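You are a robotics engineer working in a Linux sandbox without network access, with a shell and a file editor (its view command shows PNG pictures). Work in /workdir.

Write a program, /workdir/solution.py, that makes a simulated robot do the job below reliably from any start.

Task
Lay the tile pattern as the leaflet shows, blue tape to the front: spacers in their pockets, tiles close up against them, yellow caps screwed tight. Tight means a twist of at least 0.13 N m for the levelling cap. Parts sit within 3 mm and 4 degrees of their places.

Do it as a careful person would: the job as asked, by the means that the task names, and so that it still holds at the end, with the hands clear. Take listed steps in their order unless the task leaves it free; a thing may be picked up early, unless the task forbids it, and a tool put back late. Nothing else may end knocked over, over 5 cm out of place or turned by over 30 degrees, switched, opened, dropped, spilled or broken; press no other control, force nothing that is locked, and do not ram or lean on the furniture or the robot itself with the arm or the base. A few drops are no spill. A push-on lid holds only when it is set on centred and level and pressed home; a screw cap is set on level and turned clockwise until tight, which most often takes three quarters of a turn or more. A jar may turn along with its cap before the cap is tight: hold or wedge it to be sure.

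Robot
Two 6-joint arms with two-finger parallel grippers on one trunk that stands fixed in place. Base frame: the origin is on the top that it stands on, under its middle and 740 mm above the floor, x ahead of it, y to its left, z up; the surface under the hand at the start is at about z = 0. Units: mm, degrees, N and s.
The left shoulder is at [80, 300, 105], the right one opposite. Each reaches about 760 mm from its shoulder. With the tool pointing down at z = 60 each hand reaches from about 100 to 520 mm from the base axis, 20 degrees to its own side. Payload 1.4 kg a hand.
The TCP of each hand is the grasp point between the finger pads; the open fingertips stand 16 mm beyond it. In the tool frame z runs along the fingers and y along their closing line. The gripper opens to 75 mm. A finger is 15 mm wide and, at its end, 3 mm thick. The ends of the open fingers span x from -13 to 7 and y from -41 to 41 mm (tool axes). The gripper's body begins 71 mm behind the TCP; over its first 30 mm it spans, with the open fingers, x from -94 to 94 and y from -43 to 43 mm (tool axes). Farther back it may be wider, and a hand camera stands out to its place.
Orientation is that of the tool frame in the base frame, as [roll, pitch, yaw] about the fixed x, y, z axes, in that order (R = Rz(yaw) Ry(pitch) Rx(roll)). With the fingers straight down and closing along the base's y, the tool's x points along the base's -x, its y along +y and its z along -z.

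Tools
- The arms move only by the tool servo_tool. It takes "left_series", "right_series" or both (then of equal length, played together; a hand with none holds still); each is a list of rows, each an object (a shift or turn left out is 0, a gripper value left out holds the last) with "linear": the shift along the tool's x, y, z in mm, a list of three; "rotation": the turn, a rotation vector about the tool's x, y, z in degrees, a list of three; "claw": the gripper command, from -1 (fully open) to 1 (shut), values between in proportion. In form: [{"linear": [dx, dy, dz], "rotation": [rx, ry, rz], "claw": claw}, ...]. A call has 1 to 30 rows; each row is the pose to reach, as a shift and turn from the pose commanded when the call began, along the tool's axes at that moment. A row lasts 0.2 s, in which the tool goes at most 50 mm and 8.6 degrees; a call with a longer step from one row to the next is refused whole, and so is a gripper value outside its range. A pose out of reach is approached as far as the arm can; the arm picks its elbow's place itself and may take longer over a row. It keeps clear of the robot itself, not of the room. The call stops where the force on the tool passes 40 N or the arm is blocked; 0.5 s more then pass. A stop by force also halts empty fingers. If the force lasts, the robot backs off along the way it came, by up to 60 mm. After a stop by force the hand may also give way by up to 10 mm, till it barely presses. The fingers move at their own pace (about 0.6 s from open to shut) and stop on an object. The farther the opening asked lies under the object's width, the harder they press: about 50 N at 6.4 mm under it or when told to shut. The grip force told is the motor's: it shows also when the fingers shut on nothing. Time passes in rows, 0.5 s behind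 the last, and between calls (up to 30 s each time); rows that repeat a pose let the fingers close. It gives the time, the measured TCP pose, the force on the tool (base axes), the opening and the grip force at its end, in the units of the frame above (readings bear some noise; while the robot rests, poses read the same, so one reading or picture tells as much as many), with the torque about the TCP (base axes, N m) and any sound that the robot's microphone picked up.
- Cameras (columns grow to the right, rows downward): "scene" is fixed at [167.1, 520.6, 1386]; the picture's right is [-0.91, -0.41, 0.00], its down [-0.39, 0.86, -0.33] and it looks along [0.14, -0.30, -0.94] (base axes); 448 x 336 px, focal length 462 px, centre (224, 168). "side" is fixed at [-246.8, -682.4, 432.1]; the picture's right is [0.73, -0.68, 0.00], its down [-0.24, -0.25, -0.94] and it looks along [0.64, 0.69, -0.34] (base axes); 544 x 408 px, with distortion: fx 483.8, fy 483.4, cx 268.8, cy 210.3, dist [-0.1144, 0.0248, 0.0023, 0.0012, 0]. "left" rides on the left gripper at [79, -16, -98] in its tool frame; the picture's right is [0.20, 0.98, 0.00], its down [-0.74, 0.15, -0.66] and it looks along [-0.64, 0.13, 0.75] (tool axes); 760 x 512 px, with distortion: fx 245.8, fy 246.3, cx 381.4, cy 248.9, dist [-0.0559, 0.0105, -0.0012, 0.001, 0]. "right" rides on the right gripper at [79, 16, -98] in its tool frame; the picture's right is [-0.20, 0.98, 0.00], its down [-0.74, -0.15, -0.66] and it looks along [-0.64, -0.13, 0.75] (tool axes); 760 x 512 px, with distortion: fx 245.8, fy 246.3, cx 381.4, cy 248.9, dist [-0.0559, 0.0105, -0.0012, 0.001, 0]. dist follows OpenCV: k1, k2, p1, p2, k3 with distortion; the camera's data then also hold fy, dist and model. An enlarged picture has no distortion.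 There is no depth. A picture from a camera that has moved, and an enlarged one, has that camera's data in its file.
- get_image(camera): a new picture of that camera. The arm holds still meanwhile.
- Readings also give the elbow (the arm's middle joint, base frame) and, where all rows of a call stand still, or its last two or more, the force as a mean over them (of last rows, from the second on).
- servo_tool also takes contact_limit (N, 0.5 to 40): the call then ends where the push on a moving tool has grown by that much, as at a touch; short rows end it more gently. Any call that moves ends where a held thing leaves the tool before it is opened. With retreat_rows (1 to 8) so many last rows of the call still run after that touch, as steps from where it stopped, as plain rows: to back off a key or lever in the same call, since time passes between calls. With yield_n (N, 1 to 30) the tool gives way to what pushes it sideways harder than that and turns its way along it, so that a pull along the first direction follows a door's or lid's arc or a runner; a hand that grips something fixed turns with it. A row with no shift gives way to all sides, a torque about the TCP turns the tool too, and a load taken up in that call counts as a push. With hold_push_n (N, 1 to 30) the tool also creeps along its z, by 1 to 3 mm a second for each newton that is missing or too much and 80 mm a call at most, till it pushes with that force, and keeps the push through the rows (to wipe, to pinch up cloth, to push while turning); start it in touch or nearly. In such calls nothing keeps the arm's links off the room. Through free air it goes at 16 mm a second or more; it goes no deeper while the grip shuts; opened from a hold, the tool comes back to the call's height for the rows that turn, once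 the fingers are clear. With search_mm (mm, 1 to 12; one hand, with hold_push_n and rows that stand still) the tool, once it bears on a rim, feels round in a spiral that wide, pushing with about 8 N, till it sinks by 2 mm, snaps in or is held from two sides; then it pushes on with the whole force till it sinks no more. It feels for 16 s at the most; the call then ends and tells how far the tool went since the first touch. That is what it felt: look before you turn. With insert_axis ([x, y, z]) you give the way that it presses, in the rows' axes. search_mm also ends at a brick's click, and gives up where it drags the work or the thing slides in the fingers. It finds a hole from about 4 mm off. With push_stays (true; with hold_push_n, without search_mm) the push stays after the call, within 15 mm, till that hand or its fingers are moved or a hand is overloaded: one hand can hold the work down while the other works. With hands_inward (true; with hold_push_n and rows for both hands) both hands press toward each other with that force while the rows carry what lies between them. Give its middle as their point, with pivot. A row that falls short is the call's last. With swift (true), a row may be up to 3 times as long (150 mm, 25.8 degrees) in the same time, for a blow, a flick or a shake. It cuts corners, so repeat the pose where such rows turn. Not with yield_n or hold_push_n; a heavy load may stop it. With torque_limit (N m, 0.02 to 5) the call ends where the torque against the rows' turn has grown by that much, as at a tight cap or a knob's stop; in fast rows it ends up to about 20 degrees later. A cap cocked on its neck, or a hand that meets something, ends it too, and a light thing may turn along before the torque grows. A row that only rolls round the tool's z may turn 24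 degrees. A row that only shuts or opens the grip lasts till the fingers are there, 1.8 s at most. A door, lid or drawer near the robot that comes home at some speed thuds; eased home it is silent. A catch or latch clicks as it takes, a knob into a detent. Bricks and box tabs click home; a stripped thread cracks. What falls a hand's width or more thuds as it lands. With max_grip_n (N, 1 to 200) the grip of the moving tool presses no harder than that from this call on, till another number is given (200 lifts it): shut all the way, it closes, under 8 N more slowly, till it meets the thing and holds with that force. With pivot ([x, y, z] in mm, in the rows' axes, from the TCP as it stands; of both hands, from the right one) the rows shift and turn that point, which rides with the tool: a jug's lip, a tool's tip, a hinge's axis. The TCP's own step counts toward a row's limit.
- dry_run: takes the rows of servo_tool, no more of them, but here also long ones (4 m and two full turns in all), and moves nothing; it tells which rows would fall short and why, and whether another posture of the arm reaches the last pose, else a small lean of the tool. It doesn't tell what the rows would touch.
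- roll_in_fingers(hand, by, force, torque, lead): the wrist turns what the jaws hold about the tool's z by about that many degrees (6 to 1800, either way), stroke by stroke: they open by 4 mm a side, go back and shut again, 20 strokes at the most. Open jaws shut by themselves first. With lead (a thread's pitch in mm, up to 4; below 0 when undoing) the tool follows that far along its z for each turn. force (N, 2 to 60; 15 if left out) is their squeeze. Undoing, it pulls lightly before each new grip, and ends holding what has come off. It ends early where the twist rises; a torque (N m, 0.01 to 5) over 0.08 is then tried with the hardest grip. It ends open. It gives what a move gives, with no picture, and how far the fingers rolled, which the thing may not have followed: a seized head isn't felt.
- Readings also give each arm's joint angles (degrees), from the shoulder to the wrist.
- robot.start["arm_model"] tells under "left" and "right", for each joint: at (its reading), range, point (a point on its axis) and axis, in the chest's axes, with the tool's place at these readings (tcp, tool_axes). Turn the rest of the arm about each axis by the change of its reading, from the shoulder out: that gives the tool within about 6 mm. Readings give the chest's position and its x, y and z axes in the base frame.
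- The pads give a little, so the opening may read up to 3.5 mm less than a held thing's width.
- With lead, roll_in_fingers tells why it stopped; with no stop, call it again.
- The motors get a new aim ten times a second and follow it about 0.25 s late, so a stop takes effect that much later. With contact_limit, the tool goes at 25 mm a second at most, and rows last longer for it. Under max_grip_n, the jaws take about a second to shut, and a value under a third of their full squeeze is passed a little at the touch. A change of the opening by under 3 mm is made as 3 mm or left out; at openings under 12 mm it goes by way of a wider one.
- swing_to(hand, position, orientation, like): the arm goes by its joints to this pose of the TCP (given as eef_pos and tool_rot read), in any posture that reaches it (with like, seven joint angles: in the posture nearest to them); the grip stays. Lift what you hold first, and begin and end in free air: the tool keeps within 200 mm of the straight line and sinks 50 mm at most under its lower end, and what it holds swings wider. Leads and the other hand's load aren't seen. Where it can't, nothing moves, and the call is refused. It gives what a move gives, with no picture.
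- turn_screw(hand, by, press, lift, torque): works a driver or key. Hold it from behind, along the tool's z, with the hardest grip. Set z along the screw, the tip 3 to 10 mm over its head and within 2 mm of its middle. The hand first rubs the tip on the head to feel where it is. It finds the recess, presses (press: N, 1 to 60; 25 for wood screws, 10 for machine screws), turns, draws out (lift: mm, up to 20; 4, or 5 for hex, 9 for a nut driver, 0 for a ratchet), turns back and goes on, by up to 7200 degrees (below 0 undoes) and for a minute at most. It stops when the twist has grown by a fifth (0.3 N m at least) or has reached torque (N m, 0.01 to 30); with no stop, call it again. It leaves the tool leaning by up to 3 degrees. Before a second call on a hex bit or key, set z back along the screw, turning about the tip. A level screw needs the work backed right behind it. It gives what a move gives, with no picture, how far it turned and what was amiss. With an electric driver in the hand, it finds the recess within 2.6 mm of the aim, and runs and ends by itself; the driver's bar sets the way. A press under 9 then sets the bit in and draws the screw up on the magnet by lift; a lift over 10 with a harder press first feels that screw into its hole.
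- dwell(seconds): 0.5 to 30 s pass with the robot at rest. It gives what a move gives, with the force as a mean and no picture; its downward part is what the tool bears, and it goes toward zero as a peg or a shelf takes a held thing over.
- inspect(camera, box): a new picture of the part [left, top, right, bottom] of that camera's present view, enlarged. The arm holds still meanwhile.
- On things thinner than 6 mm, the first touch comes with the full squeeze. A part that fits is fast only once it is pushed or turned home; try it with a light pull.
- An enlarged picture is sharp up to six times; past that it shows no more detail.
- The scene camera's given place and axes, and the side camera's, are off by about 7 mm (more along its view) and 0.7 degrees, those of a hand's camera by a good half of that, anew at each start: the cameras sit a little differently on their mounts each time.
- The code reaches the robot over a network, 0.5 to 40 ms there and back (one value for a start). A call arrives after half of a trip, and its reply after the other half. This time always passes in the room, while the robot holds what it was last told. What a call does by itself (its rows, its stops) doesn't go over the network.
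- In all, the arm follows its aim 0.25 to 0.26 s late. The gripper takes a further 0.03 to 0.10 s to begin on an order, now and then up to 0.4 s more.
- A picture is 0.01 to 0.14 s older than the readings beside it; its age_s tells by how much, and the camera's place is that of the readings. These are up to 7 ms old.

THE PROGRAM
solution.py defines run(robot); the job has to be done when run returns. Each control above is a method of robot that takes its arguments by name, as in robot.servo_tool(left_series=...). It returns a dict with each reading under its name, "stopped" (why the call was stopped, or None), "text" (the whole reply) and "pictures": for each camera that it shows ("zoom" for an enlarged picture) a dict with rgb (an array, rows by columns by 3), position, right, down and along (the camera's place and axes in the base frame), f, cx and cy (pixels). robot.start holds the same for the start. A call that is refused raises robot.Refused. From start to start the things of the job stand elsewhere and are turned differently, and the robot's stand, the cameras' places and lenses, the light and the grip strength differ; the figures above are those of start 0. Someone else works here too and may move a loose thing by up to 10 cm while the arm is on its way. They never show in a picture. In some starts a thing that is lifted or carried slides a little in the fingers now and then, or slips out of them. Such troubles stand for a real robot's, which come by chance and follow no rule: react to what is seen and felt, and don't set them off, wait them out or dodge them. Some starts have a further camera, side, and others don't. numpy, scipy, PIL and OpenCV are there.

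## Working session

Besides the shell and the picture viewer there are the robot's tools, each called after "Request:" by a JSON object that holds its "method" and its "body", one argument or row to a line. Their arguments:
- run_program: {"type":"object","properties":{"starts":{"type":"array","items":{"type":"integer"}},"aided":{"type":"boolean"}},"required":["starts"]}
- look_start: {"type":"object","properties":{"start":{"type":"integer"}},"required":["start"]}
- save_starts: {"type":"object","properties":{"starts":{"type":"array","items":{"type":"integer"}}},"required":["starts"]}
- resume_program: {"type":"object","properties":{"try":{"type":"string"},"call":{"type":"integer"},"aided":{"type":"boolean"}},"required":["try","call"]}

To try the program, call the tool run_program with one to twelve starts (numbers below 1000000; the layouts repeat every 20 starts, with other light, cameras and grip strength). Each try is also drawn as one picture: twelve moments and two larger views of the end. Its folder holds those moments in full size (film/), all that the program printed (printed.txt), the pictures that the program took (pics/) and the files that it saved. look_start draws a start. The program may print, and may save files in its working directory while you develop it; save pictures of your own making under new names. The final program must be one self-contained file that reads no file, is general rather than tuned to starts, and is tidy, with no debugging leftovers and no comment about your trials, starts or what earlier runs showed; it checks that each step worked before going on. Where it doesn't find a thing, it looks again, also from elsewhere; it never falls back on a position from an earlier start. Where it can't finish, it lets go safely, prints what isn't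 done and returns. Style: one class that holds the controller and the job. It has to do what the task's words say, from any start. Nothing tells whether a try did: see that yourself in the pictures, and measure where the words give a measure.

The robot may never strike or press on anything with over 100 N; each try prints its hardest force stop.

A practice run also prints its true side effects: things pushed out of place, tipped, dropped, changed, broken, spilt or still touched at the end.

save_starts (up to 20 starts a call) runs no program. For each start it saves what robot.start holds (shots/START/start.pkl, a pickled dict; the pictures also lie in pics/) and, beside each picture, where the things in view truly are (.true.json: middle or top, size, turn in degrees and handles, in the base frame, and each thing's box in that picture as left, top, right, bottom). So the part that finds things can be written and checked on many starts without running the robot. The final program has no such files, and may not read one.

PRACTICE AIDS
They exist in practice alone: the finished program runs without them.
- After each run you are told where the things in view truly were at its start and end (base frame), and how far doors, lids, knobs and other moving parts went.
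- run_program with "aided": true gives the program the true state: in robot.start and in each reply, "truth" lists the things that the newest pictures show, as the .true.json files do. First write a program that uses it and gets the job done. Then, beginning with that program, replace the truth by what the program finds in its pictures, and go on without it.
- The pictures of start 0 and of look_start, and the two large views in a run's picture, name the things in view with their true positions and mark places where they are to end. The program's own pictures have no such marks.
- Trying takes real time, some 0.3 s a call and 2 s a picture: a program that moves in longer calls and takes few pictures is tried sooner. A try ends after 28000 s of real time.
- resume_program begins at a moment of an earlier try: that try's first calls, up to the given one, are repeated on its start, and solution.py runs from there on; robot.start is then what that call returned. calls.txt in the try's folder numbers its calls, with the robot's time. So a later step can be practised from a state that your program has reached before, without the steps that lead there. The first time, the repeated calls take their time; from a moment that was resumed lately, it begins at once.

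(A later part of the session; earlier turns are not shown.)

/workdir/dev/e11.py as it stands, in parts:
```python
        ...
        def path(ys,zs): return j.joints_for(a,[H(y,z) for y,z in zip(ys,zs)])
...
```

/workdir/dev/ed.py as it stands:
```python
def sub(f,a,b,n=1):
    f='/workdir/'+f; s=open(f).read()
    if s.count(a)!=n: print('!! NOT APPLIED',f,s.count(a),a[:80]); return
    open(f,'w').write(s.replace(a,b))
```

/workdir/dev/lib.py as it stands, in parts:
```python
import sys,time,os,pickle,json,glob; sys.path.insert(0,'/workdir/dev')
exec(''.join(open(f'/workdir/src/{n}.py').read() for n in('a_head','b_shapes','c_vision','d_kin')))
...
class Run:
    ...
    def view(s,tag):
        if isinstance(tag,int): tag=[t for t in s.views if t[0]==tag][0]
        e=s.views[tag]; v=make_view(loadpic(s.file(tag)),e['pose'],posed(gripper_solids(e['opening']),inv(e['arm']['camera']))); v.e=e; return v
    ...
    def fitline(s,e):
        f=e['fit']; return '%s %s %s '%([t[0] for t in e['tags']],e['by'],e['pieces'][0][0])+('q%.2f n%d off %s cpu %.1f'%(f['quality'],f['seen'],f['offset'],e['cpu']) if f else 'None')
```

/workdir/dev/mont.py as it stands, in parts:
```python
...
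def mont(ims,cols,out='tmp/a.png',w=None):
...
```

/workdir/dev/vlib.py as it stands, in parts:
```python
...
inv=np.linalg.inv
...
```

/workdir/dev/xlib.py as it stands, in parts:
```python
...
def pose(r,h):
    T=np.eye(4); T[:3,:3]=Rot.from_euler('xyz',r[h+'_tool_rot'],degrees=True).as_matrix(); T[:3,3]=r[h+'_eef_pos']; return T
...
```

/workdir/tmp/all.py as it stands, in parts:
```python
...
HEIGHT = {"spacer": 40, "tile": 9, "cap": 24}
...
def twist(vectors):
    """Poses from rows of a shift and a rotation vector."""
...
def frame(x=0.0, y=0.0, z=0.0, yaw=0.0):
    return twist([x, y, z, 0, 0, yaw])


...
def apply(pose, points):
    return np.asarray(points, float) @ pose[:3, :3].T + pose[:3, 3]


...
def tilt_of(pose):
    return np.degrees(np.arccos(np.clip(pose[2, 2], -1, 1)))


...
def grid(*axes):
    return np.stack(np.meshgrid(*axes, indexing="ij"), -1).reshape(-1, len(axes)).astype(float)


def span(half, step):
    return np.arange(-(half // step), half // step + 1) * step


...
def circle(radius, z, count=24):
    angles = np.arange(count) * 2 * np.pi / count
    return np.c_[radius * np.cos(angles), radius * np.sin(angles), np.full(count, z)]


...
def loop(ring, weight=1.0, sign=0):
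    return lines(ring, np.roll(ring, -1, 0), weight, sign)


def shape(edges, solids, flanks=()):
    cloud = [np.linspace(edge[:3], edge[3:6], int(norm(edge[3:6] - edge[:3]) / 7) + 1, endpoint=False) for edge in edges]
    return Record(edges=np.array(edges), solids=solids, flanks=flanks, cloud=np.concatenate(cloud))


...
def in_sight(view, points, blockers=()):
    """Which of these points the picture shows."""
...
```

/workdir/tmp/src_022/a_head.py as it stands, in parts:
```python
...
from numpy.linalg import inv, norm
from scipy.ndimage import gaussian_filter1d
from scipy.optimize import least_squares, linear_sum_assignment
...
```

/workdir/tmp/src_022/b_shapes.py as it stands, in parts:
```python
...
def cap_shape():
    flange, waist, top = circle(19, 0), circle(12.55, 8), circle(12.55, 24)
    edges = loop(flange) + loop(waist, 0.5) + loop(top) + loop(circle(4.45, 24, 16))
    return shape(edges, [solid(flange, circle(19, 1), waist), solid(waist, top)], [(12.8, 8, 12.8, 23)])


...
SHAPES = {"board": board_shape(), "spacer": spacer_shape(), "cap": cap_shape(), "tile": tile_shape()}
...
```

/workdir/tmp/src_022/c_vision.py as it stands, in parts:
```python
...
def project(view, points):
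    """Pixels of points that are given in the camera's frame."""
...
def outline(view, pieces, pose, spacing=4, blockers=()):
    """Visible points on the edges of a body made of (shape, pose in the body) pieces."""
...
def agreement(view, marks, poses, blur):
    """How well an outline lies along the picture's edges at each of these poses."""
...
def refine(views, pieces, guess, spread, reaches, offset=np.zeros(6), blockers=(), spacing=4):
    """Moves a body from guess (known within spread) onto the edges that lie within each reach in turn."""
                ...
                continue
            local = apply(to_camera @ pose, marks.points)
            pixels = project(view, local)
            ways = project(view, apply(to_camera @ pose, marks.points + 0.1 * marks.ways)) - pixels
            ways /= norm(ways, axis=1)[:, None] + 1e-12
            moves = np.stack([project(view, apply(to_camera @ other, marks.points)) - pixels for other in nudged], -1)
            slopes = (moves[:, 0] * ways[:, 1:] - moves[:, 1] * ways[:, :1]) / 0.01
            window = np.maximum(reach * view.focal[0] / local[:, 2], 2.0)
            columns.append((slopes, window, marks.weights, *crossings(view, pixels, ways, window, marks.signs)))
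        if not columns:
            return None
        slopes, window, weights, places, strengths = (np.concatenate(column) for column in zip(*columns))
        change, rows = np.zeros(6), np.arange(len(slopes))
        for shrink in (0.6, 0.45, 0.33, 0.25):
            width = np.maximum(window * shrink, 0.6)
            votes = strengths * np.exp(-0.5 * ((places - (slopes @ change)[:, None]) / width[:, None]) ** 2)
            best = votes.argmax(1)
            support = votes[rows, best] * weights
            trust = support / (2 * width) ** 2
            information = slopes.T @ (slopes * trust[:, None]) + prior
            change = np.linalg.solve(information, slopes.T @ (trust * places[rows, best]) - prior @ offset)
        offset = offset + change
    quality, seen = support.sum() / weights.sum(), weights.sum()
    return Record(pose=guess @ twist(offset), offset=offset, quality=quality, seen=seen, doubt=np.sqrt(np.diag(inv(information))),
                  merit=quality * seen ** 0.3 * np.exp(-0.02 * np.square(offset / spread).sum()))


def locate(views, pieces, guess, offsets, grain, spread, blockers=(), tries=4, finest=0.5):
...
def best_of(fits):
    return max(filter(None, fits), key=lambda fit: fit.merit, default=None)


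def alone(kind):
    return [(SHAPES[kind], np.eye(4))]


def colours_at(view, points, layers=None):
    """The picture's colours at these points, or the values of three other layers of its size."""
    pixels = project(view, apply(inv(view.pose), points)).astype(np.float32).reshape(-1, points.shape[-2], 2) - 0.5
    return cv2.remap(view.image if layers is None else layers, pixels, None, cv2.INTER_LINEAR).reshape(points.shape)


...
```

View /workdir/tmp/a.png

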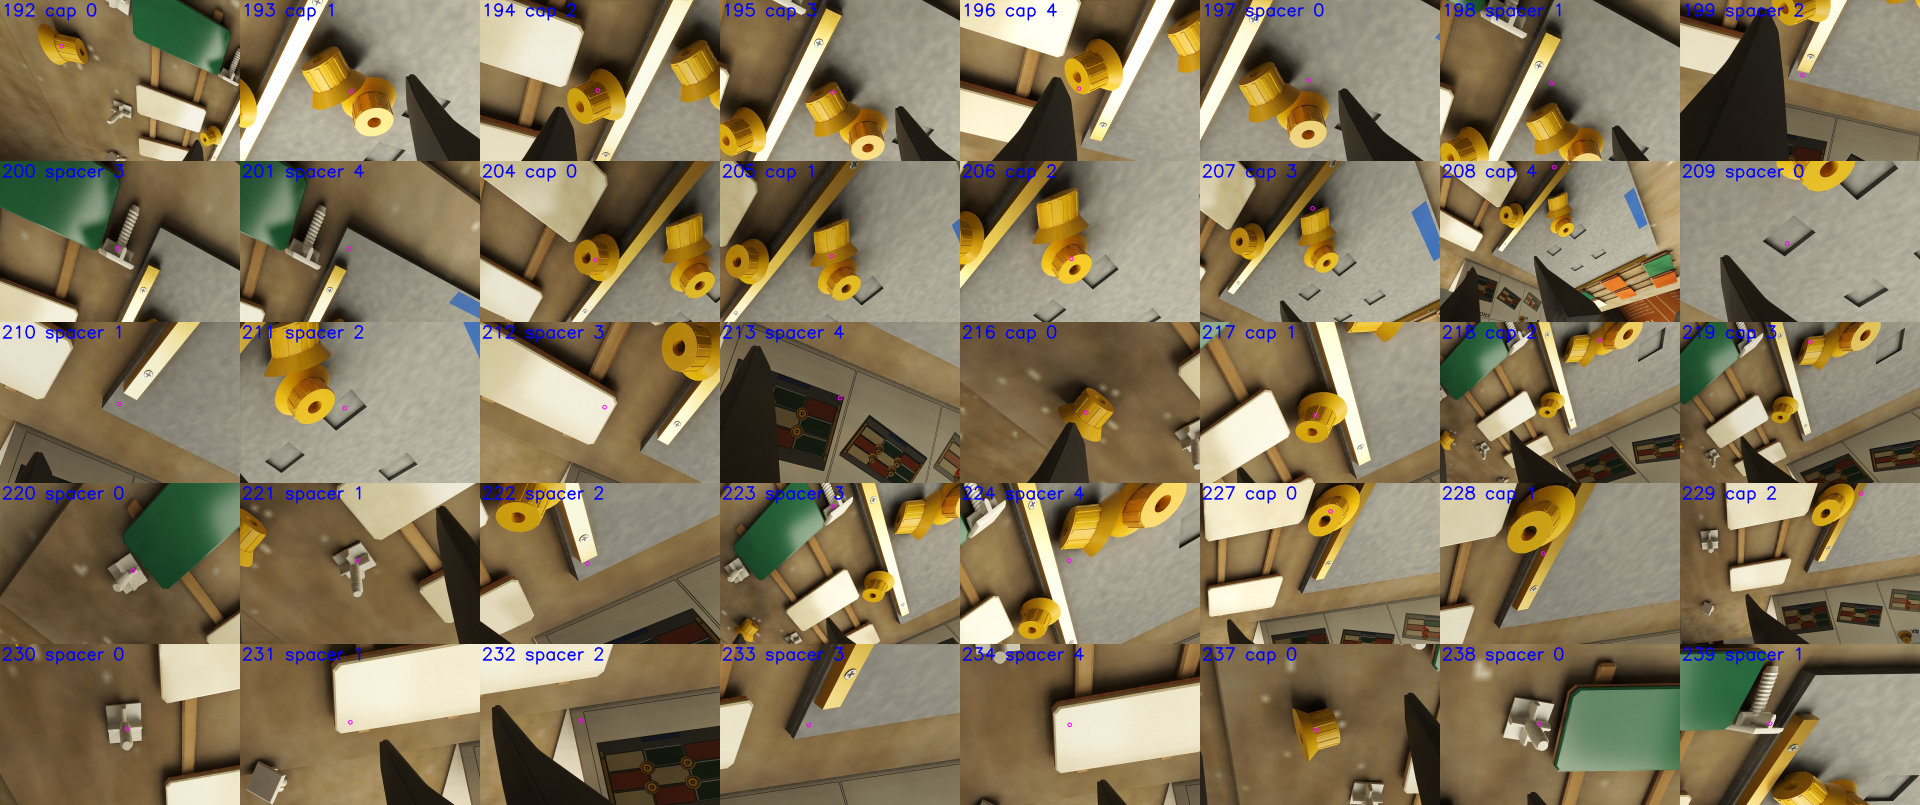

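```bash
cd /workdir; cat > tmp/e.py <<'E'
import sys; sys.path.insert(0,'/workdir/dev')
from ed import sub
sub('src/b_shapes.py','[(12.8, 8, 12.8, 23)])','[(19, 1, 12.55, 8), (12.8, 8, 12.8, 23)])')
sub('src/c_vision.py','''def colours_at(view''','''def attitudes(kind):
    """Turns that cover the ways in which a dropped part may lie."""
    step, most, rolls = {"spacer": (20, 120, span(34, 22.5) + 11), "cap": (18, 180, [0]), "tile": (12, 36, span(12, 6))}[kind]
    turns = []
    for tilt in np.arange(0, most + 1, step):
        ways = np.linspace(0, 2 * np.pi, int(360 * np.sin(np.radians(tilt)) / step) + 1, endpoint=False)
        turns += [twist([0, 0, 0, tilt * np.cos(way), tilt * np.sin(way), 0]) @ frame(yaw=roll) for way in ways for roll in rolls]
    return turns


def locate_fallen(view, kind, guess):
    """The best fit of a part in any attitude, with its middle near the line of sight through that of the guess."""
    middle = frame(z=0.4 * HEIGHT[kind])
    pieces, centre = [(SHAPES[kind], inv(middle))], guess @ middle
    ray = centre[:3, 3] - view.pose[:3, 3]
    scale, across = view.focal[0] / norm(ray), np.linalg.svd(ray[None])[2][1:]
    steps = grid(span(18, 2), span(18, 2), [0, 14])
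    shifts = twist(np.c_[steps[:, :2] @ across + steps[:, 2:] * ray / ray[2], 0 * steps])
    starts = []
    for turn in attitudes(kind):
        marks = outline(view, pieces, centre @ turn, 3 * scale)
        if len(marks.points) > 10:
            scores = agreement(view, marks, shifts @ centre @ turn, scale) * marks.weights.sum() ** 0.3
            starts.append((scores.max(), shifts[scores.argmax()] @ centre @ turn))
    spread = [10, 10, 10, 15, 15, 0.01 if kind == "cap" else 15]
    starts = [start for _, start in sorted(starts, key=lambda start: -start[0])[:12]]
    fit = best_of(refine([view], pieces, start, spread, (3.5, 2.5, 1.7, 1.1, 0.7), spacing=8) for start in starts)
    fit = fit and refine([view], pieces, fit.pose, spread, (1.5, 1, 0.7, 0.5))
    if fit:
        fit.pose = fit.pose @ inv(middle)
    return fit


def colours_at(view''')
E
python3 tmp/e.py; cat > dev/lf.py <<'E'
import sys; sys.path.insert(0,'/workdir/dev')
from lib import *
out=[]
for run in sys.argv[2:]:
    r=Run(run); C=[e for e in r.log if e['kind']=='cand']
    for e in C[int(sys.argv[1])::2]:
        v=r.view(e['tag']); t=time.process_time(); f=locate_fallen(v,e['what'],e['pose']); out.append(Record(run=run,e=e,f=f,cpu=time.process_time()-t))
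pickle.dump(out,open('/workdir/tmp/lf%s.pkl'%sys.argv[1],'wb'))
E
cat > dev/lf2.py <<'E'
import sys; sys.path.insert(0,'/workdir/dev')
from lib import *
O=sum((pickle.load(open('/workdir/tmp/lf%d.pkl'%k,'rb')) for k in(0,1)),[]); kind=sys.argv[1]; a,b=int(sys.argv[2]),int(sys.argv[3])
O=sorted([o for o in O if o.f and o.e['what']==kind],key=lambda o:-o.f.quality); print(len(O),'cpu %.1f'%np.mean([o.cpu for o in O]),np.round([o.f.quality for o in O],2)); R={}; ims=[]
for o in O[a:b]:
    r=R.setdefault(o.run,None) or Run(o.run); R[o.run]=r; v=r.view(o.e['tag']); P=o.f.pose
    im=cv2.resize(np.clip(v.image[:,:,::-1],0,255).astype(np.uint8),None,fx=1,fy=1); m=outline(v,alone(kind),P,3); U=project(v,apply(inv(v.pose)@P,m.points))
    c=U.mean(0); h=max(np.ptp(U,axis=0).max()*.8,40); s=240/(2*h); im=cv2.warpAffine(im,np.array([[s,0,120-s*c[0]],[0,s,120-s*c[1]]]),(240,240),flags=cv2.INTER_AREA)
    for u in (U-c)*s+120: im[int(np.clip(u[1],0,239)),int(np.clip(u[0],0,239))]=(255,0,255)
    mid=apply(P,[0,0,HEIGHT[kind]/2]); cv2.putText(im,'%s:%d q%.2f t%.0f'%(o.run[-1],o.e['tag'][0],o.f.quality,tilt_of(P)),(3,14),0,.5,(255,0,0),2); cv2.putText(im,'%.0f %.0f %.0f d%.0f'%(*mid,norm(mid-v.pose[:3,3])),(3,234),0,.5,(255,0,0),2); ims.append(im)
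mont(ims,8,w=240)
E
time (OMP_NUM_THREADS=1 python3 dev/lf.py 0 023_start5 024_start2 025_start7 & OMP_NUM_THREADS=1 python3 dev/lf.py 1 023_start5 024_start2 025_start7; wait); python3 dev/lf2.py spacer 0 40
```

```text
105 cpu 1.8 [0.81 0.79 0.77 0.76 0.76 0.76 0.76 0.73 0.72 0.71 0.71 0.71 0.7  0.7  0.69 0.69 0.68 0.67 0.67 0.67 0.66 0.66 0.66 0.65 0.65 0.64 0.64 0.62 0.61 0.6  0.6  0.6  0.6  0.6  0.59 0.58 0.57 0.57 0.57
 0.56 0.56 0.54 0.54 0.53 0.53 0.53 0.52 0.51 0.5  0.5  0.5  0.5  0.5  0.5  0.49 0.49 0.49 0.49 0.49 0.49 0.49 0.49 0.48 0.48 0.47 0.47 0.47 0.47 0.46 0.46 0.45 0.45 0.45 0.45 0.45 0.45 0.44 0.44
 0.44 0.44 0.43 0.42 0.4  0.4  0.4  0.4  0.38 0.37 0.37 0.36 0.36 0.36 0.36 0.36 0.36 0.35 0.35 0.35 0.34 0.33 0.32 0.3  0.28 0.25 0.22]
real	2m10.155s
user	4m13.727s
sys	0m1.041s
```

View /workdir/tmp/a.png

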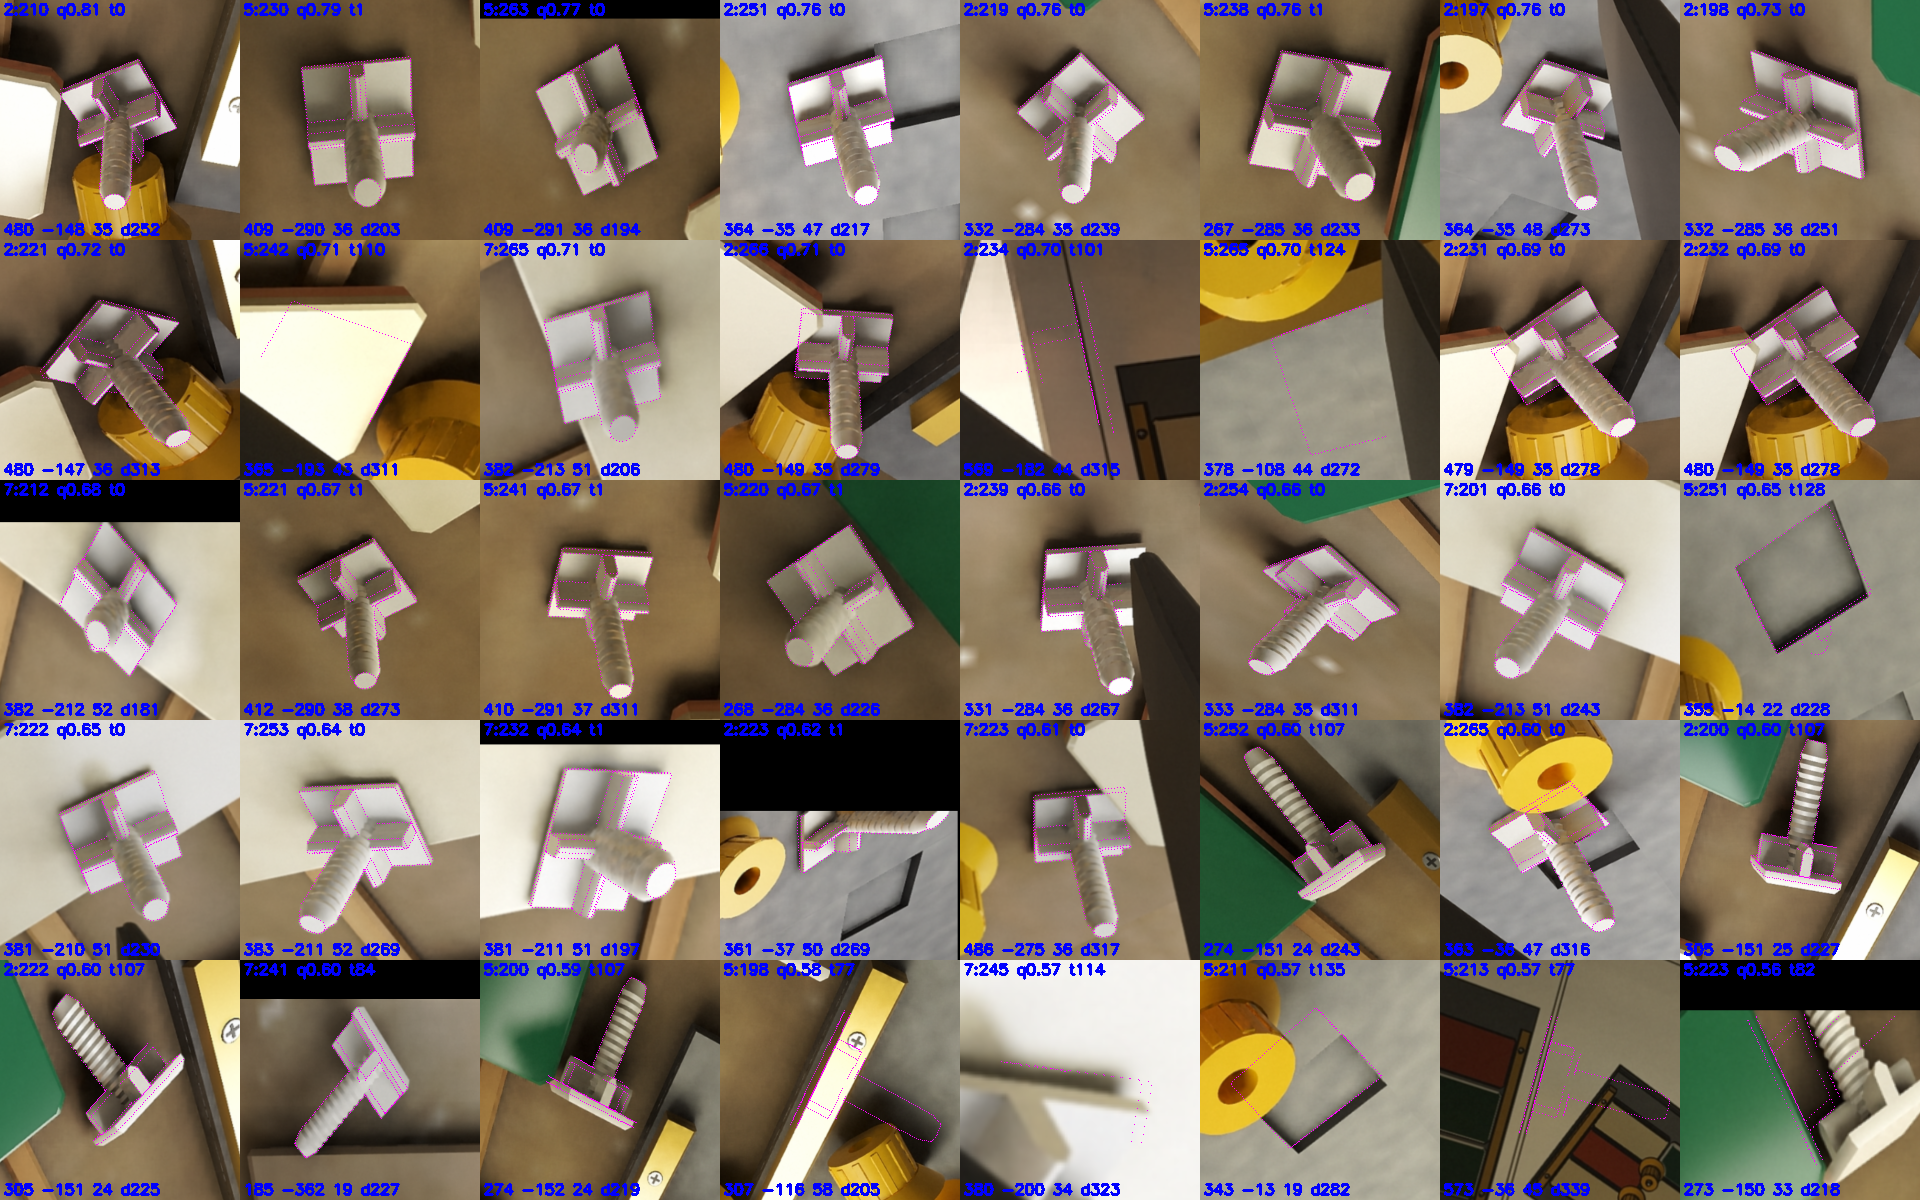

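```bash
cd /workdir; cat > dev/lf3.py <<'E'
import sys; sys.path.insert(0,'/workdir/dev')
from lib import *
O=sum((pickle.load(open('/workdir/tmp/lf%d.pkl'%k,'rb')) for k in(0,1)),[]); kind=sys.argv[1]
O=sorted([o for o in O if o.f and o.e['what']==kind and o.f.quality>.4],key=lambda o:-o.f.merit); R={}
T={'5':[(266,-284,36),(274,-151,24),(409,-290,36),(551,-313,19)],'2':[(305,-151,24),(332,-284,35),(364,-35,47),(480,-148,35)],'7':[(185,-362,18),(293,-224,34),(382,-213,51),(488,-279,36)]}
stem=shape(loop(circle(2.75,40,12),.7),SHAPES['spacer'].solids,SHAPES['spacer'].flanks)
for o in O[:int(sys.argv[2])]:
    r=R.setdefault(o.run,None) or Run(o.run); R[o.run]=r; v=r.view(o.e['tag']); P=o.f.pose; mid=apply(P,[0,0,20]); eye=apply(inv(P),v.pose[:3,3])
    s=refine([v],[(stem,np.eye(4))],P,[.01]*6,(.7,)); d=norm(np.array(T[o.run[-1]])-mid,axis=1).min()
    print('%s:%d r%d'%(o.run[-1],o.e['tag'][0],o.e['rank']),'T' if d<8 else '-','q%.2f n%d m%.2f'%(o.f.quality,o.f.seen,o.f.merit),'vis%.2f'%in_sight(v,apply(P,SHAPES[kind].cloud)).mean(),'ang%.0f t%.0f'%(np.degrees(np.arccos(eye[2]/norm(eye))),tilt_of(P)),'stem%.2f'%(s.quality if s else 0),'dbt%.2f'%norm(o.f.doubt[:3]))
E
python3 dev/lf3.py spacer 62;  python3 dev/lf2.py cap 0 64 | tail -3
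```

```text
2:210 r3 T q0.81 n296 m4.46 vis1.00 ang38 t0 stem0.96 dbt0.49
5:238 r0 T q0.76 n336 m4.34 vis1.00 ang24 t1 stem0.90 dbt0.42
2:251 r0 T q0.76 n315 m4.28 vis1.00 ang31 t0 stem0.91 dbt0.39
5:230 r0 T q0.79 n279 m4.27 vis1.00 ang19 t1 stem0.90 dbt0.40
2:219 r0 T q0.76 n264 m4.05 vis1.00 ang30 t0 stem0.83 dbt0.58
2:198 r2 T q0.73 n294 m4.04 vis1.00 ang35 t0 stem0.76 dbt0.54
2:197 r1 T q0.76 n255 m3.99 vis0.95 ang44 t0 stem0.80 dbt0.63
5:263 r1 T q0.77 n233 m3.96 vis1.00 ang11 t0 stem0.71 dbt0.55
2:221 r2 T q0.72 n281 m3.88 vis1.00 ang47 t0 stem0.87 dbt0.63
2:232 r1 T q0.69 n312 m3.88 vis1.00 ang44 t0 stem0.91 dbt0.50
2:231 r0 T q0.69 n304 m3.85 vis1.00 ang43 t0 stem0.92 dbt0.51
7:265 r0 T q0.71 n267 m3.81 vis1.00 ang21 t0 stem0.65 dbt0.47
2:254 r3 T q0.66 n318 m3.73 vis1.00 ang49 t0 stem0.67 dbt0.53
2:266 r3 T q0.71 n239 m3.66 vis1.00 ang44 t0 stem0.96 dbt0.70
7:201 r0 T q0.66 n294 m3.64 vis1.00 ang35 t0 stem0.75 dbt0.47
7:253 r0 T q0.64 n314 m3.60 vis1.00 ang43 t0 stem0.73 dbt0.52
5:221 r1 T q0.67 n266 m3.59 vis1.00 ang37 t1 stem0.77 dbt0.64
7:232 r1 T q0.64 n309 m3.56 vis1.00 ang24 t1 stem0.68 dbt0.40
7:212 r1 T q0.68 n235 m3.51 vis0.98 ang13 t0 stem0.73 dbt0.54
7:222 r0 T q0.65 n277 m3.51 vis1.00 ang29 t0 stem0.77 dbt0.50
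5:220 r0 T q0.67 n233 m3.42 vis1.00 ang20 t1 stem0.76 dbt0.61
5:241 r3 T q0.67 n228 m3.40 vis1.00 ang45 t1 stem0.75 dbt0.87
5:198 r1 - q0.58 n338 m3.30 vis1.00 ang89 t77 stem0.13 dbt1.13
2:239 r0 T q0.66 n208 m3.30 vis0.78 ang38 t0 stem0.79 dbt0.74
5:200 r3 T q0.59 n274 m3.20 vis1.00 ang89 t107 stem0.57 dbt0.62
2:265 r2 T q0.60 n256 m3.18 vis1.00 ang52 t0 stem0.73 dbt0.80
2:234 r3 - q0.70 n141 m3.10 vis0.55 ang89 t101 stem0.00 dbt3.44
7:223 r1 T q0.61 n219 m3.09 vis1.00 ang46 t0 stem0.77 dbt0.99
2:200 r4 T q0.60 n231 m3.08 vis1.00 ang81 t107 stem0.56 dbt0.50
7:241 r0 T q0.60 n236 m3.08 vis1.00 ang82 t84 stem0.59 dbt0.58
5:252 r2 T q0.60 n214 m3.02 vis1.00 ang94 t107 stem0.59 dbt0.73
5:253 r3 - q0.53 n340 m3.00 vis1.00 ang89 t39 stem0.27 dbt2.25
2:222 r3 T q0.60 n203 m2.95 vis1.00 ang85 t107 stem0.51 dbt0.78
5:213 r4 - q0.57 n234 m2.92 vis1.00 ang89 t77 stem0.20 dbt3.08
5:232 r2 - q0.52 n305 m2.91 vis0.98 ang89 t80 stem0.17 dbt1.81
2:240 r1 T q0.53 n280 m2.90 vis1.00 ang68 t107 stem0.37 dbt0.80
5:210 r1 - q0.49 n349 m2.86 vis1.00 ang89 t68 stem0.04 dbt1.35
7:242 r1 - q0.50 n344 m2.86 vis1.00 ang89 t126 stem0.18 dbt1.21
5:231 r1 - q0.49 n354 m2.83 vis1.00 ang89 t84 stem0.02 dbt2.95
2:255 r4 - q0.50 n328 m2.80 vis1.00 ang89 t110 stem0.14 dbt1.42
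5:223 r3 - q0.56 n209 m2.79 vis0.88 ang89 t82 stem0.40 dbt2.55
7:267 r2 - q0.54 n243 m2.78 vis0.89 ang89 t78 stem0.11 dbt2.70
2:243 r4 - q0.49 n317 m2.77 vis0.89 ang89 t56 stem0.08 dbt2.76
5:234 r4 - q0.49 n327 m2.77 vis1.00 ang89 t84 stem0.02 dbt3.23
2:208 r1 - q0.50 n305 m2.76 vis1.00 ang89 t59 stem0.25 dbt1.05
2:267 r4 T q0.53 n237 m2.75 vis1.00 ang49 t5 stem0.74 dbt0.85
7:233 r2 - q0.49 n315 m2.75 vis1.00 ang89 t62 stem0.17 dbt1.59
2:264 r1 - q0.51 n270 m2.75 vis1.00 ang89 t130 stem0.09 dbt2.38
7:215 r4 - q0.47 n350 m2.74 vis1.00 ang89 t68 stem0.03 dbt1.38
7:231 r0 - q0.48 n341 m2.73 vis1.00 ang89 t96 stem0.16 dbt2.30
5:251 r1 - q0.65 n117 m2.70 vis1.00 ang152 t128 stem0.02 dbt1.22
2:209 r2 - q0.50 n342 m2.69 vis1.00 ang89 t77 stem0.04 dbt1.38
7:205 r4 - q0.50 n279 m2.68 vis1.00 ang89 t46 stem0.02 dbt4.62
5:224 r4 - q0.48 n304 m2.65 vis1.00 ang89 t71 stem0.26 dbt0.74
2:223 r4 T q0.62 n124 m2.64 vis0.59 ang43 t1 stem0.92 dbt1.74
7:244 r3 T q0.49 n273 m2.62 vis1.00 ang68 t86 stem0.50 dbt0.49
2:207 r0 - q0.45 n341 m2.59 vis1.00 ang89 t59 stem0.26 dbt0.88
7:234 r3 - q0.45 n331 m2.58 vis1.00 ang89 t40 stem0.13 dbt3.56
5:212 r3 - q0.47 n267 m2.50 vis1.00 ang89 t79 stem0.08 dbt2.24
7:224 r2 - q0.49 n238 m2.45 vis1.00 ang89 t102 stem0.23 dbt2.27
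5:265 r3 - q0.70 n64 m2.44 vis0.65 ang138 t124 stem0.00 dbt4.34
7:255 r2 T q0.44 n292 m2.44 vis1.00 ang67 t86 stem0.57 dbt0.48
84 cpu 0.8 [0.89 0.87 0.86 0.86 0.85 0.84 0.83 0.83 0.83 0.82 0.82 0.81 0.8  0.8  0.79 0.79 0.79 0.79 0.79 0.79 0.79 0.78 0.78 0.77 0.77 0.77 0.77 0.77 0.77 0.77 0.76 0.76 0.76 0.76 0.75 0.75 0.75 0.74 0.73
 0.73 0.73 0.72 0.72 0.72 0.72 0.71 0.71 0.7  0.69 0.69 0.69 0.68 0.68 0.67 0.67 0.67 0.67 0.66 0.66 0.65 0.64 0.63 0.62 0.62 0.62 0.6  0.59 0.58 0.58 0.56 0.55 0.54 0.54 0.53 0.53 0.52 0.5  0.49
 0.48 0.47 0.46 0.46 0.43 0.38]
```

View /workdir/tmp/a.png

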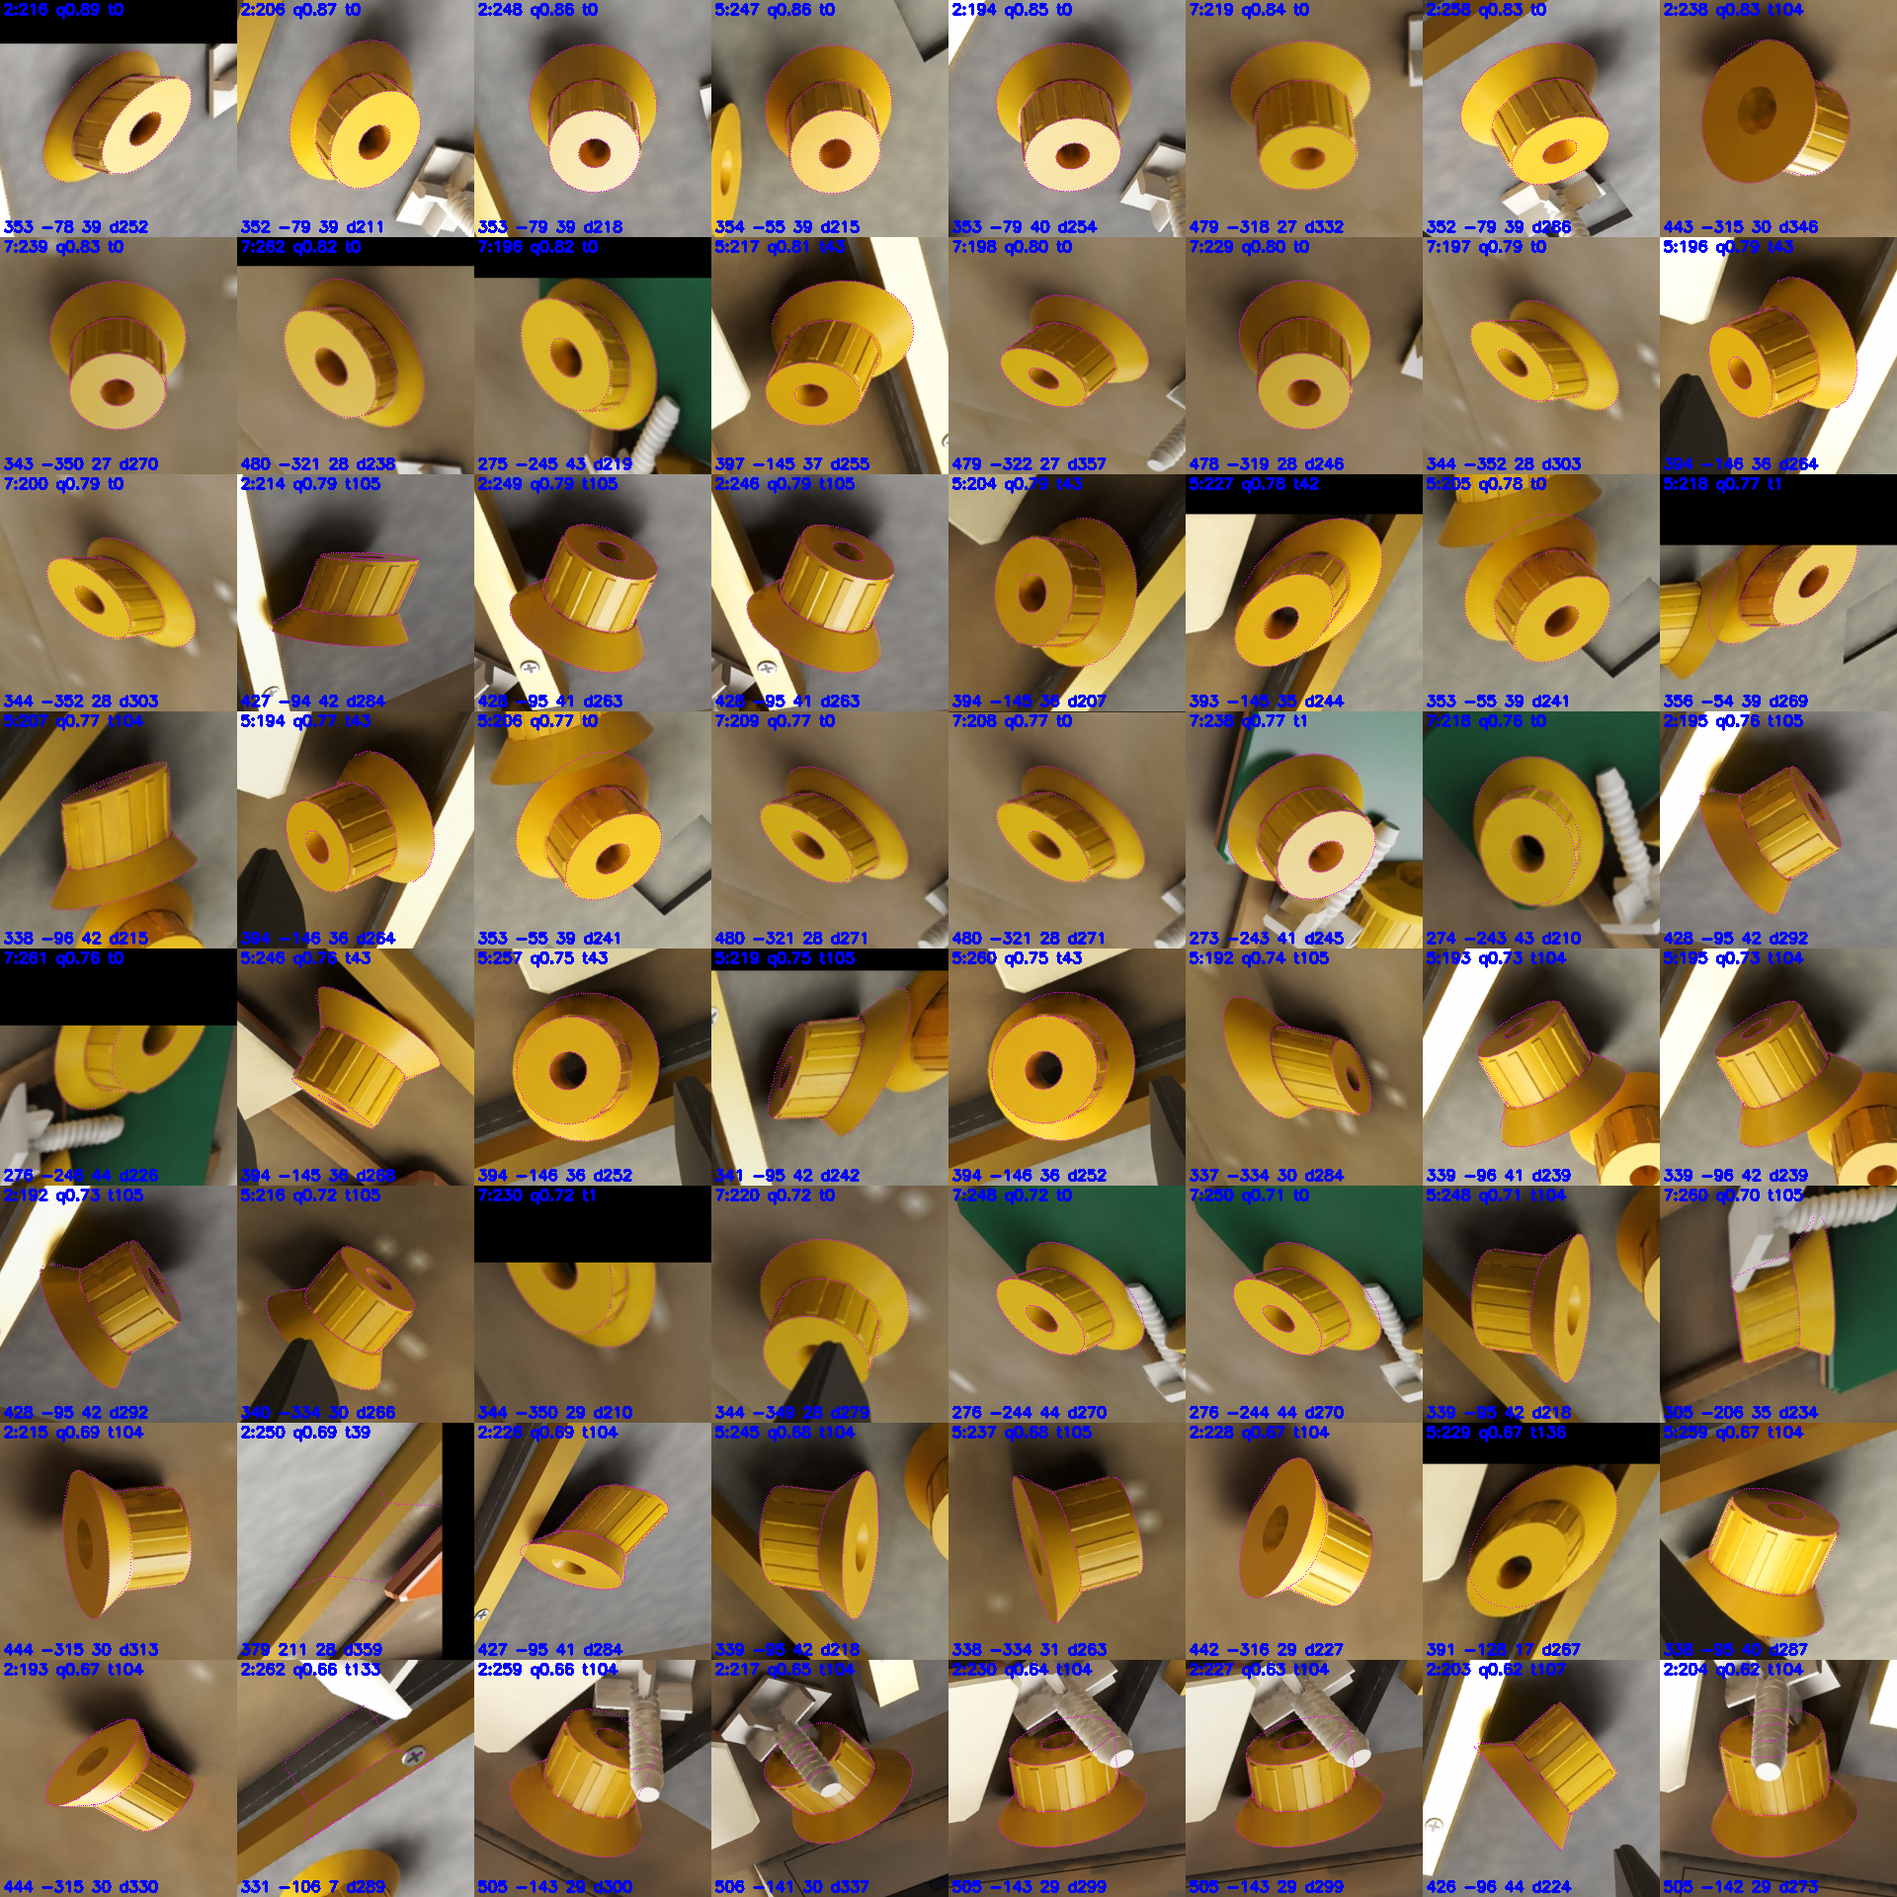

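```bash
cd /workdir; cat > tmp/e.py <<'E'
import sys; sys.path.insert(0,'/workdir/dev')
from ed import sub
F='src/c_vision.py'
sub(F,'columns.append((slopes, window, marks.weights,','columns.append((slopes, ways, window, marks.weights,')
sub(F,'slopes, window, weights, places, strengths = ','slopes, ways, window, weights, places, strengths = ')
sub(F,'''    quality, seen = support.sum() / weights.sum(), weights.sum()
    return Record(pose=guess @ twist(offset), offset=offset, quality=quality, seen=seen, doubt=np.sqrt(np.diag(inv(information))),
                  merit=quality * seen ** 0.3 * np.exp(-0.02 * np.square(offset / spread).sum()))
''','''    quality, seen = support.sum() / weights.sum(), weights.sum()
    weakest = eigh(ways.T * support @ ways, ways.T * weights @ ways + np.eye(2), eigvals_only=True)[0]
    return Record(pose=guess @ twist(offset), offset=offset, doubt=np.sqrt(np.diag(inv(information))), seen=seen, quality=quality,
                  weakest=weakest, merit=quality * seen ** 0.3 * np.exp(-0.02 * np.square(offset / spread).sum()))
''')
sub('src/a_head.py','from scipy.ndimage','from scipy.linalg import eigh\nfrom scipy.ndimage')
sub(F,'''    fit = best_of(refine([view], pieces, start, spread, (3.5, 2.5, 1.7, 1.1, 0.7), spacing=8) for start in starts)
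''','''    fits = [refine([view], pieces, start, spread, (3.5, 2.5, 1.7, 1.1, 0.7), spacing=8) for start in starts]
    fit = max(filter(None, fits), key=lambda fit: fit.merit * fit.weakest, default=None)
''')
sub(F,'[:12]]','[:24]]')
sub('dev/lf3.py',"'q%.2f n%d m%.2f'%(o.f.quality,o.f.seen,o.f.merit)","'w%.2f q%.2f n%d m%.2f'%(o.f.weakest,o.f.quality,o.f.seen,o.f.merit)")
sub('dev/lf3.py',"and o.f.quality>.4],key=lambda o:-o.f.merit)","],key=lambda o:-o.f.weakest)")
sub('dev/lf3.py',"stem=shape","if kind=='cap': T={'5':[(354,-55,39),(394,-145,36),(339,-95,42),(338,-334,30)],'2':[(353,-79,39),(443,-315,30),(428,-95,41),(505,-143,29)],'7':[(479,-320,28),(344,-351,28),(275,-244,43),(305,-206,33)]}\nstem=shape")
sub('dev/lf3.py',"mid=apply(P,[0,0,20])","mid=apply(P,[0,0,HEIGHT[kind]/2])")
sub('dev/lf3.py',"O[:int(sys.argv[2])]","O[int(sys.argv[2]):int(sys.argv[3])]")
E
python3 tmp/e.py; (OMP_NUM_THREADS=1 python3 dev/lf.py 0 023_start5 024_start2 025_start7 & OMP_NUM_THREADS=1 python3 dev/lf.py 1 023_start5 024_start2 025_start7; wait); python3 dev/lf3.py spacer 18 56; python3 dev/lf3.py cap 55 84
```

```text
5:241 r3 T w0.62 q0.67 n228 m3.40 vis1.00 ang45 t1 stem0.75 dbt0.87
7:232 r1 T w0.62 q0.64 n309 m3.56 vis1.00 ang24 t1 stem0.68 dbt0.40
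7:253 r0 T w0.61 q0.64 n314 m3.60 vis1.00 ang43 t0 stem0.73 dbt0.52
7:222 r0 T w0.61 q0.65 n277 m3.51 vis1.00 ang29 t0 stem0.77 dbt0.50
2:254 r3 T w0.61 q0.66 n318 m3.73 vis1.00 ang49 t0 stem0.67 dbt0.53
2:222 r3 T w0.59 q0.60 n203 m2.95 vis1.00 ang85 t107 stem0.51 dbt0.78
7:267 r2 - w0.58 q0.71 n35 m2.07 vis0.36 ang147 t126 stem0.00 dbt5.01
7:234 r3 - w0.58 q0.61 n118 m2.56 vis1.00 ang154 t120 stem0.36 dbt1.49
2:265 r2 T w0.58 q0.60 n256 m3.18 vis1.00 ang52 t0 stem0.73 dbt0.80
7:223 r1 T w0.58 q0.61 n219 m3.09 vis1.00 ang46 t0 stem0.77 dbt0.99
2:200 r4 T w0.57 q0.60 n231 m3.08 vis1.00 ang81 t107 stem0.56 dbt0.50
5:200 r3 T w0.56 q0.63 n246 m3.29 vis1.00 ang89 t107 stem0.56 dbt0.73
5:252 r2 T w0.56 q0.60 n214 m3.02 vis1.00 ang94 t107 stem0.59 dbt0.73
5:220 r0 T w0.56 q0.67 n233 m3.42 vis1.00 ang20 t1 stem0.76 dbt0.61
5:250 r0 - w0.53 q0.56 n121 m2.34 vis1.00 ang158 t124 stem0.00 dbt1.28
2:240 r1 T w0.52 q0.53 n280 m2.90 vis1.00 ang68 t107 stem0.37 dbt0.80
7:241 r0 T w0.51 q0.60 n236 m3.08 vis1.00 ang82 t84 stem0.59 dbt0.58
2:223 r4 T w0.49 q0.62 n124 m2.64 vis0.59 ang43 t1 stem0.92 dbt1.74
5:213 r4 - w0.49 q0.66 n119 m2.79 vis1.00 ang172 t124 stem0.00 dbt1.17
2:267 r4 T w0.47 q0.53 n237 m2.75 vis1.00 ang49 t5 stem0.74 dbt0.85
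5:239 r1 T w0.46 q0.51 n302 m2.84 vis1.00 ang84 t108 stem0.46 dbt0.63
7:242 r1 T w0.46 q0.50 n277 m2.71 vis1.00 ang68 t86 stem0.50 dbt0.49
7:244 r3 T w0.44 q0.49 n273 m2.62 vis1.00 ang68 t86 stem0.50 dbt0.49
7:245 r4 - w0.44 q0.68 n19 m1.65 vis0.08 ang29 t32 stem0.00 dbt10.63
7:255 r2 T w0.43 q0.44 n292 m2.44 vis1.00 ang67 t86 stem0.57 dbt0.48
7:226 r4 T w0.43 q0.50 n189 m2.40 vis1.00 ang96 t84 stem0.52 dbt1.21
5:232 r2 - w0.43 q0.50 n140 m2.19 vis1.00 ang150 t107 stem0.16 dbt1.55
5:223 r3 - w0.42 q0.52 n144 m2.31 vis0.87 ang105 t125 stem0.60 dbt2.19
5:253 r3 T w0.41 q0.50 n297 m2.78 vis1.00 ang52 t0 stem0.72 dbt0.87
5:199 r2 - w0.41 q0.46 n81 m1.71 vis0.27 ang121 t105 stem0.40 dbt7.79
2:234 r3 - w0.41 q0.62 n139 m2.65 vis1.00 ang176 t126 stem0.00 dbt1.05
5:266 r4 - w0.39 q0.43 n115 m1.81 vis0.98 ang173 t128 stem0.00 dbt1.21
2:253 r2 - w0.38 q0.47 n109 m1.90 vis0.73 ang124 t84 stem0.05 dbt2.23
7:204 r3 - w0.38 q0.41 n67 m1.44 vis0.18 ang81 t81 stem0.36 dbt5.78
2:207 r0 T w0.37 q0.43 n317 m2.44 vis1.00 ang30 t6 stem0.52 dbt0.53
2:235 r4 - w0.37 q0.53 n113 m2.20 vis0.96 ang172 t138 stem0.00 dbt3.39
2:208 r1 T w0.36 q0.43 n310 m2.42 vis1.00 ang30 t6 stem0.46 dbt0.55
7:213 r2 - w0.35 q0.45 n128 m1.93 vis1.00 ang157 t116 stem0.54 dbt1.54
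7:249 r1 T w0.53 q0.56 n191 m2.72 vis1.00 ang106 t104 stem0.02 dbt0.55
2:226 r0 T w0.53 q0.69 n218 m3.45 vis1.00 ang105 t104 stem0.07 dbt0.42
2:259 r1 T w0.52 q0.66 n186 m3.15 vis1.00 ang58 t104 stem0.21 dbt0.55
2:192 r0 T w0.52 q0.73 n175 m3.44 vis1.00 ang75 t105 stem0.13 dbt0.64
2:247 r1 T w0.52 q0.60 n162 m2.78 vis1.00 ang60 t105 stem0.26 dbt0.82
7:199 r3 T w0.52 q0.58 n167 m2.68 vis1.00 ang116 t104 stem0.09 dbt0.61
2:261 r3 T w0.51 q0.59 n95 m2.34 vis0.55 ang74 t83 stem0.00 dbt1.30
2:218 r4 - w0.50 q0.54 n200 m2.65 vis1.00 ang80 t104 stem0.21 dbt0.74
5:229 r2 - w0.49 q0.67 n94 m2.61 vis0.98 ang162 t136 stem0.00 dbt1.22
2:227 r1 T w0.49 q0.63 n243 m3.26 vis1.00 ang57 t104 stem0.22 dbt0.41
2:230 r4 T w0.48 q0.64 n246 m3.34 vis1.00 ang57 t104 stem0.21 dbt0.39
7:240 r2 - w0.46 q0.48 n227 m2.46 vis1.00 ang124 t104 stem0.12 dbt0.54
7:221 r3 - w0.45 q0.54 n153 m2.44 vis1.00 ang109 t101 stem0.20 dbt0.76
2:260 r2 - w0.45 q0.50 n137 m2.19 vis1.00 ang109 t97 stem0.05 dbt1.09
7:260 r0 T w0.44 q0.70 n167 m3.25 vis1.00 ang84 t105 stem0.09 dbt0.73
2:205 r2 T w0.40 q0.46 n177 m2.17 vis1.00 ang85 t96 stem0.15 dbt0.80
5:249 r4 T w0.34 q0.38 n167 m1.77 vis1.00 ang84 t88 stem0.13 dbt0.95
5:258 r1 - w0.31 q0.31 n182 m1.50 vis0.95 ang85 t114 stem0.17 dbt1.13
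5:228 r1 T w0.30 q0.35 n267 m1.88 vis1.00 ang18 t44 stem0.15 dbt0.56
2:229 r3 T w0.27 q0.44 n241 m2.27 vis1.00 ang85 t39 stem0.09 dbt0.85
5:261 r4 T w0.26 q0.32 n162 m1.49 vis0.95 ang150 t117 stem0.11 dbt0.69
2:262 r4 - w0.20 q0.28 n234 m1.44 vis1.00 ang16 t59 stem0.15 dbt0.66
7:251 r3 - w0.13 q0.21 n180 m0.99 vis1.00 ang90 t111 stem0.02 dbt1.95
2:250 r4 - w0.12 q0.69 n148 m3.07 vis0.92 ang90 t39 stem0.06 dbt1.40
5:208 r4 - w0.12 q0.29 n112 m1.21 vis1.00 ang78 t63 stem0.08 dbt1.88
7:263 r3 - w0.11 q0.13 n203 m0.62 vis1.00 ang123 t144 stem0.04 dbt1.79
7:210 r2 - w0.07 q0.15 n111 m0.62 vis1.00 ang90 t71 stem0.04 dbt2.59
7:252 r4 - w0.05 q0.58 n140 m2.54 vis0.77 ang86 t140 stem0.04 dbt1.61
7:264 r4 - w0.02 q0.57 n141 m2.39 vis0.90 ang90 t52 stem0.01 dbt3.15
```

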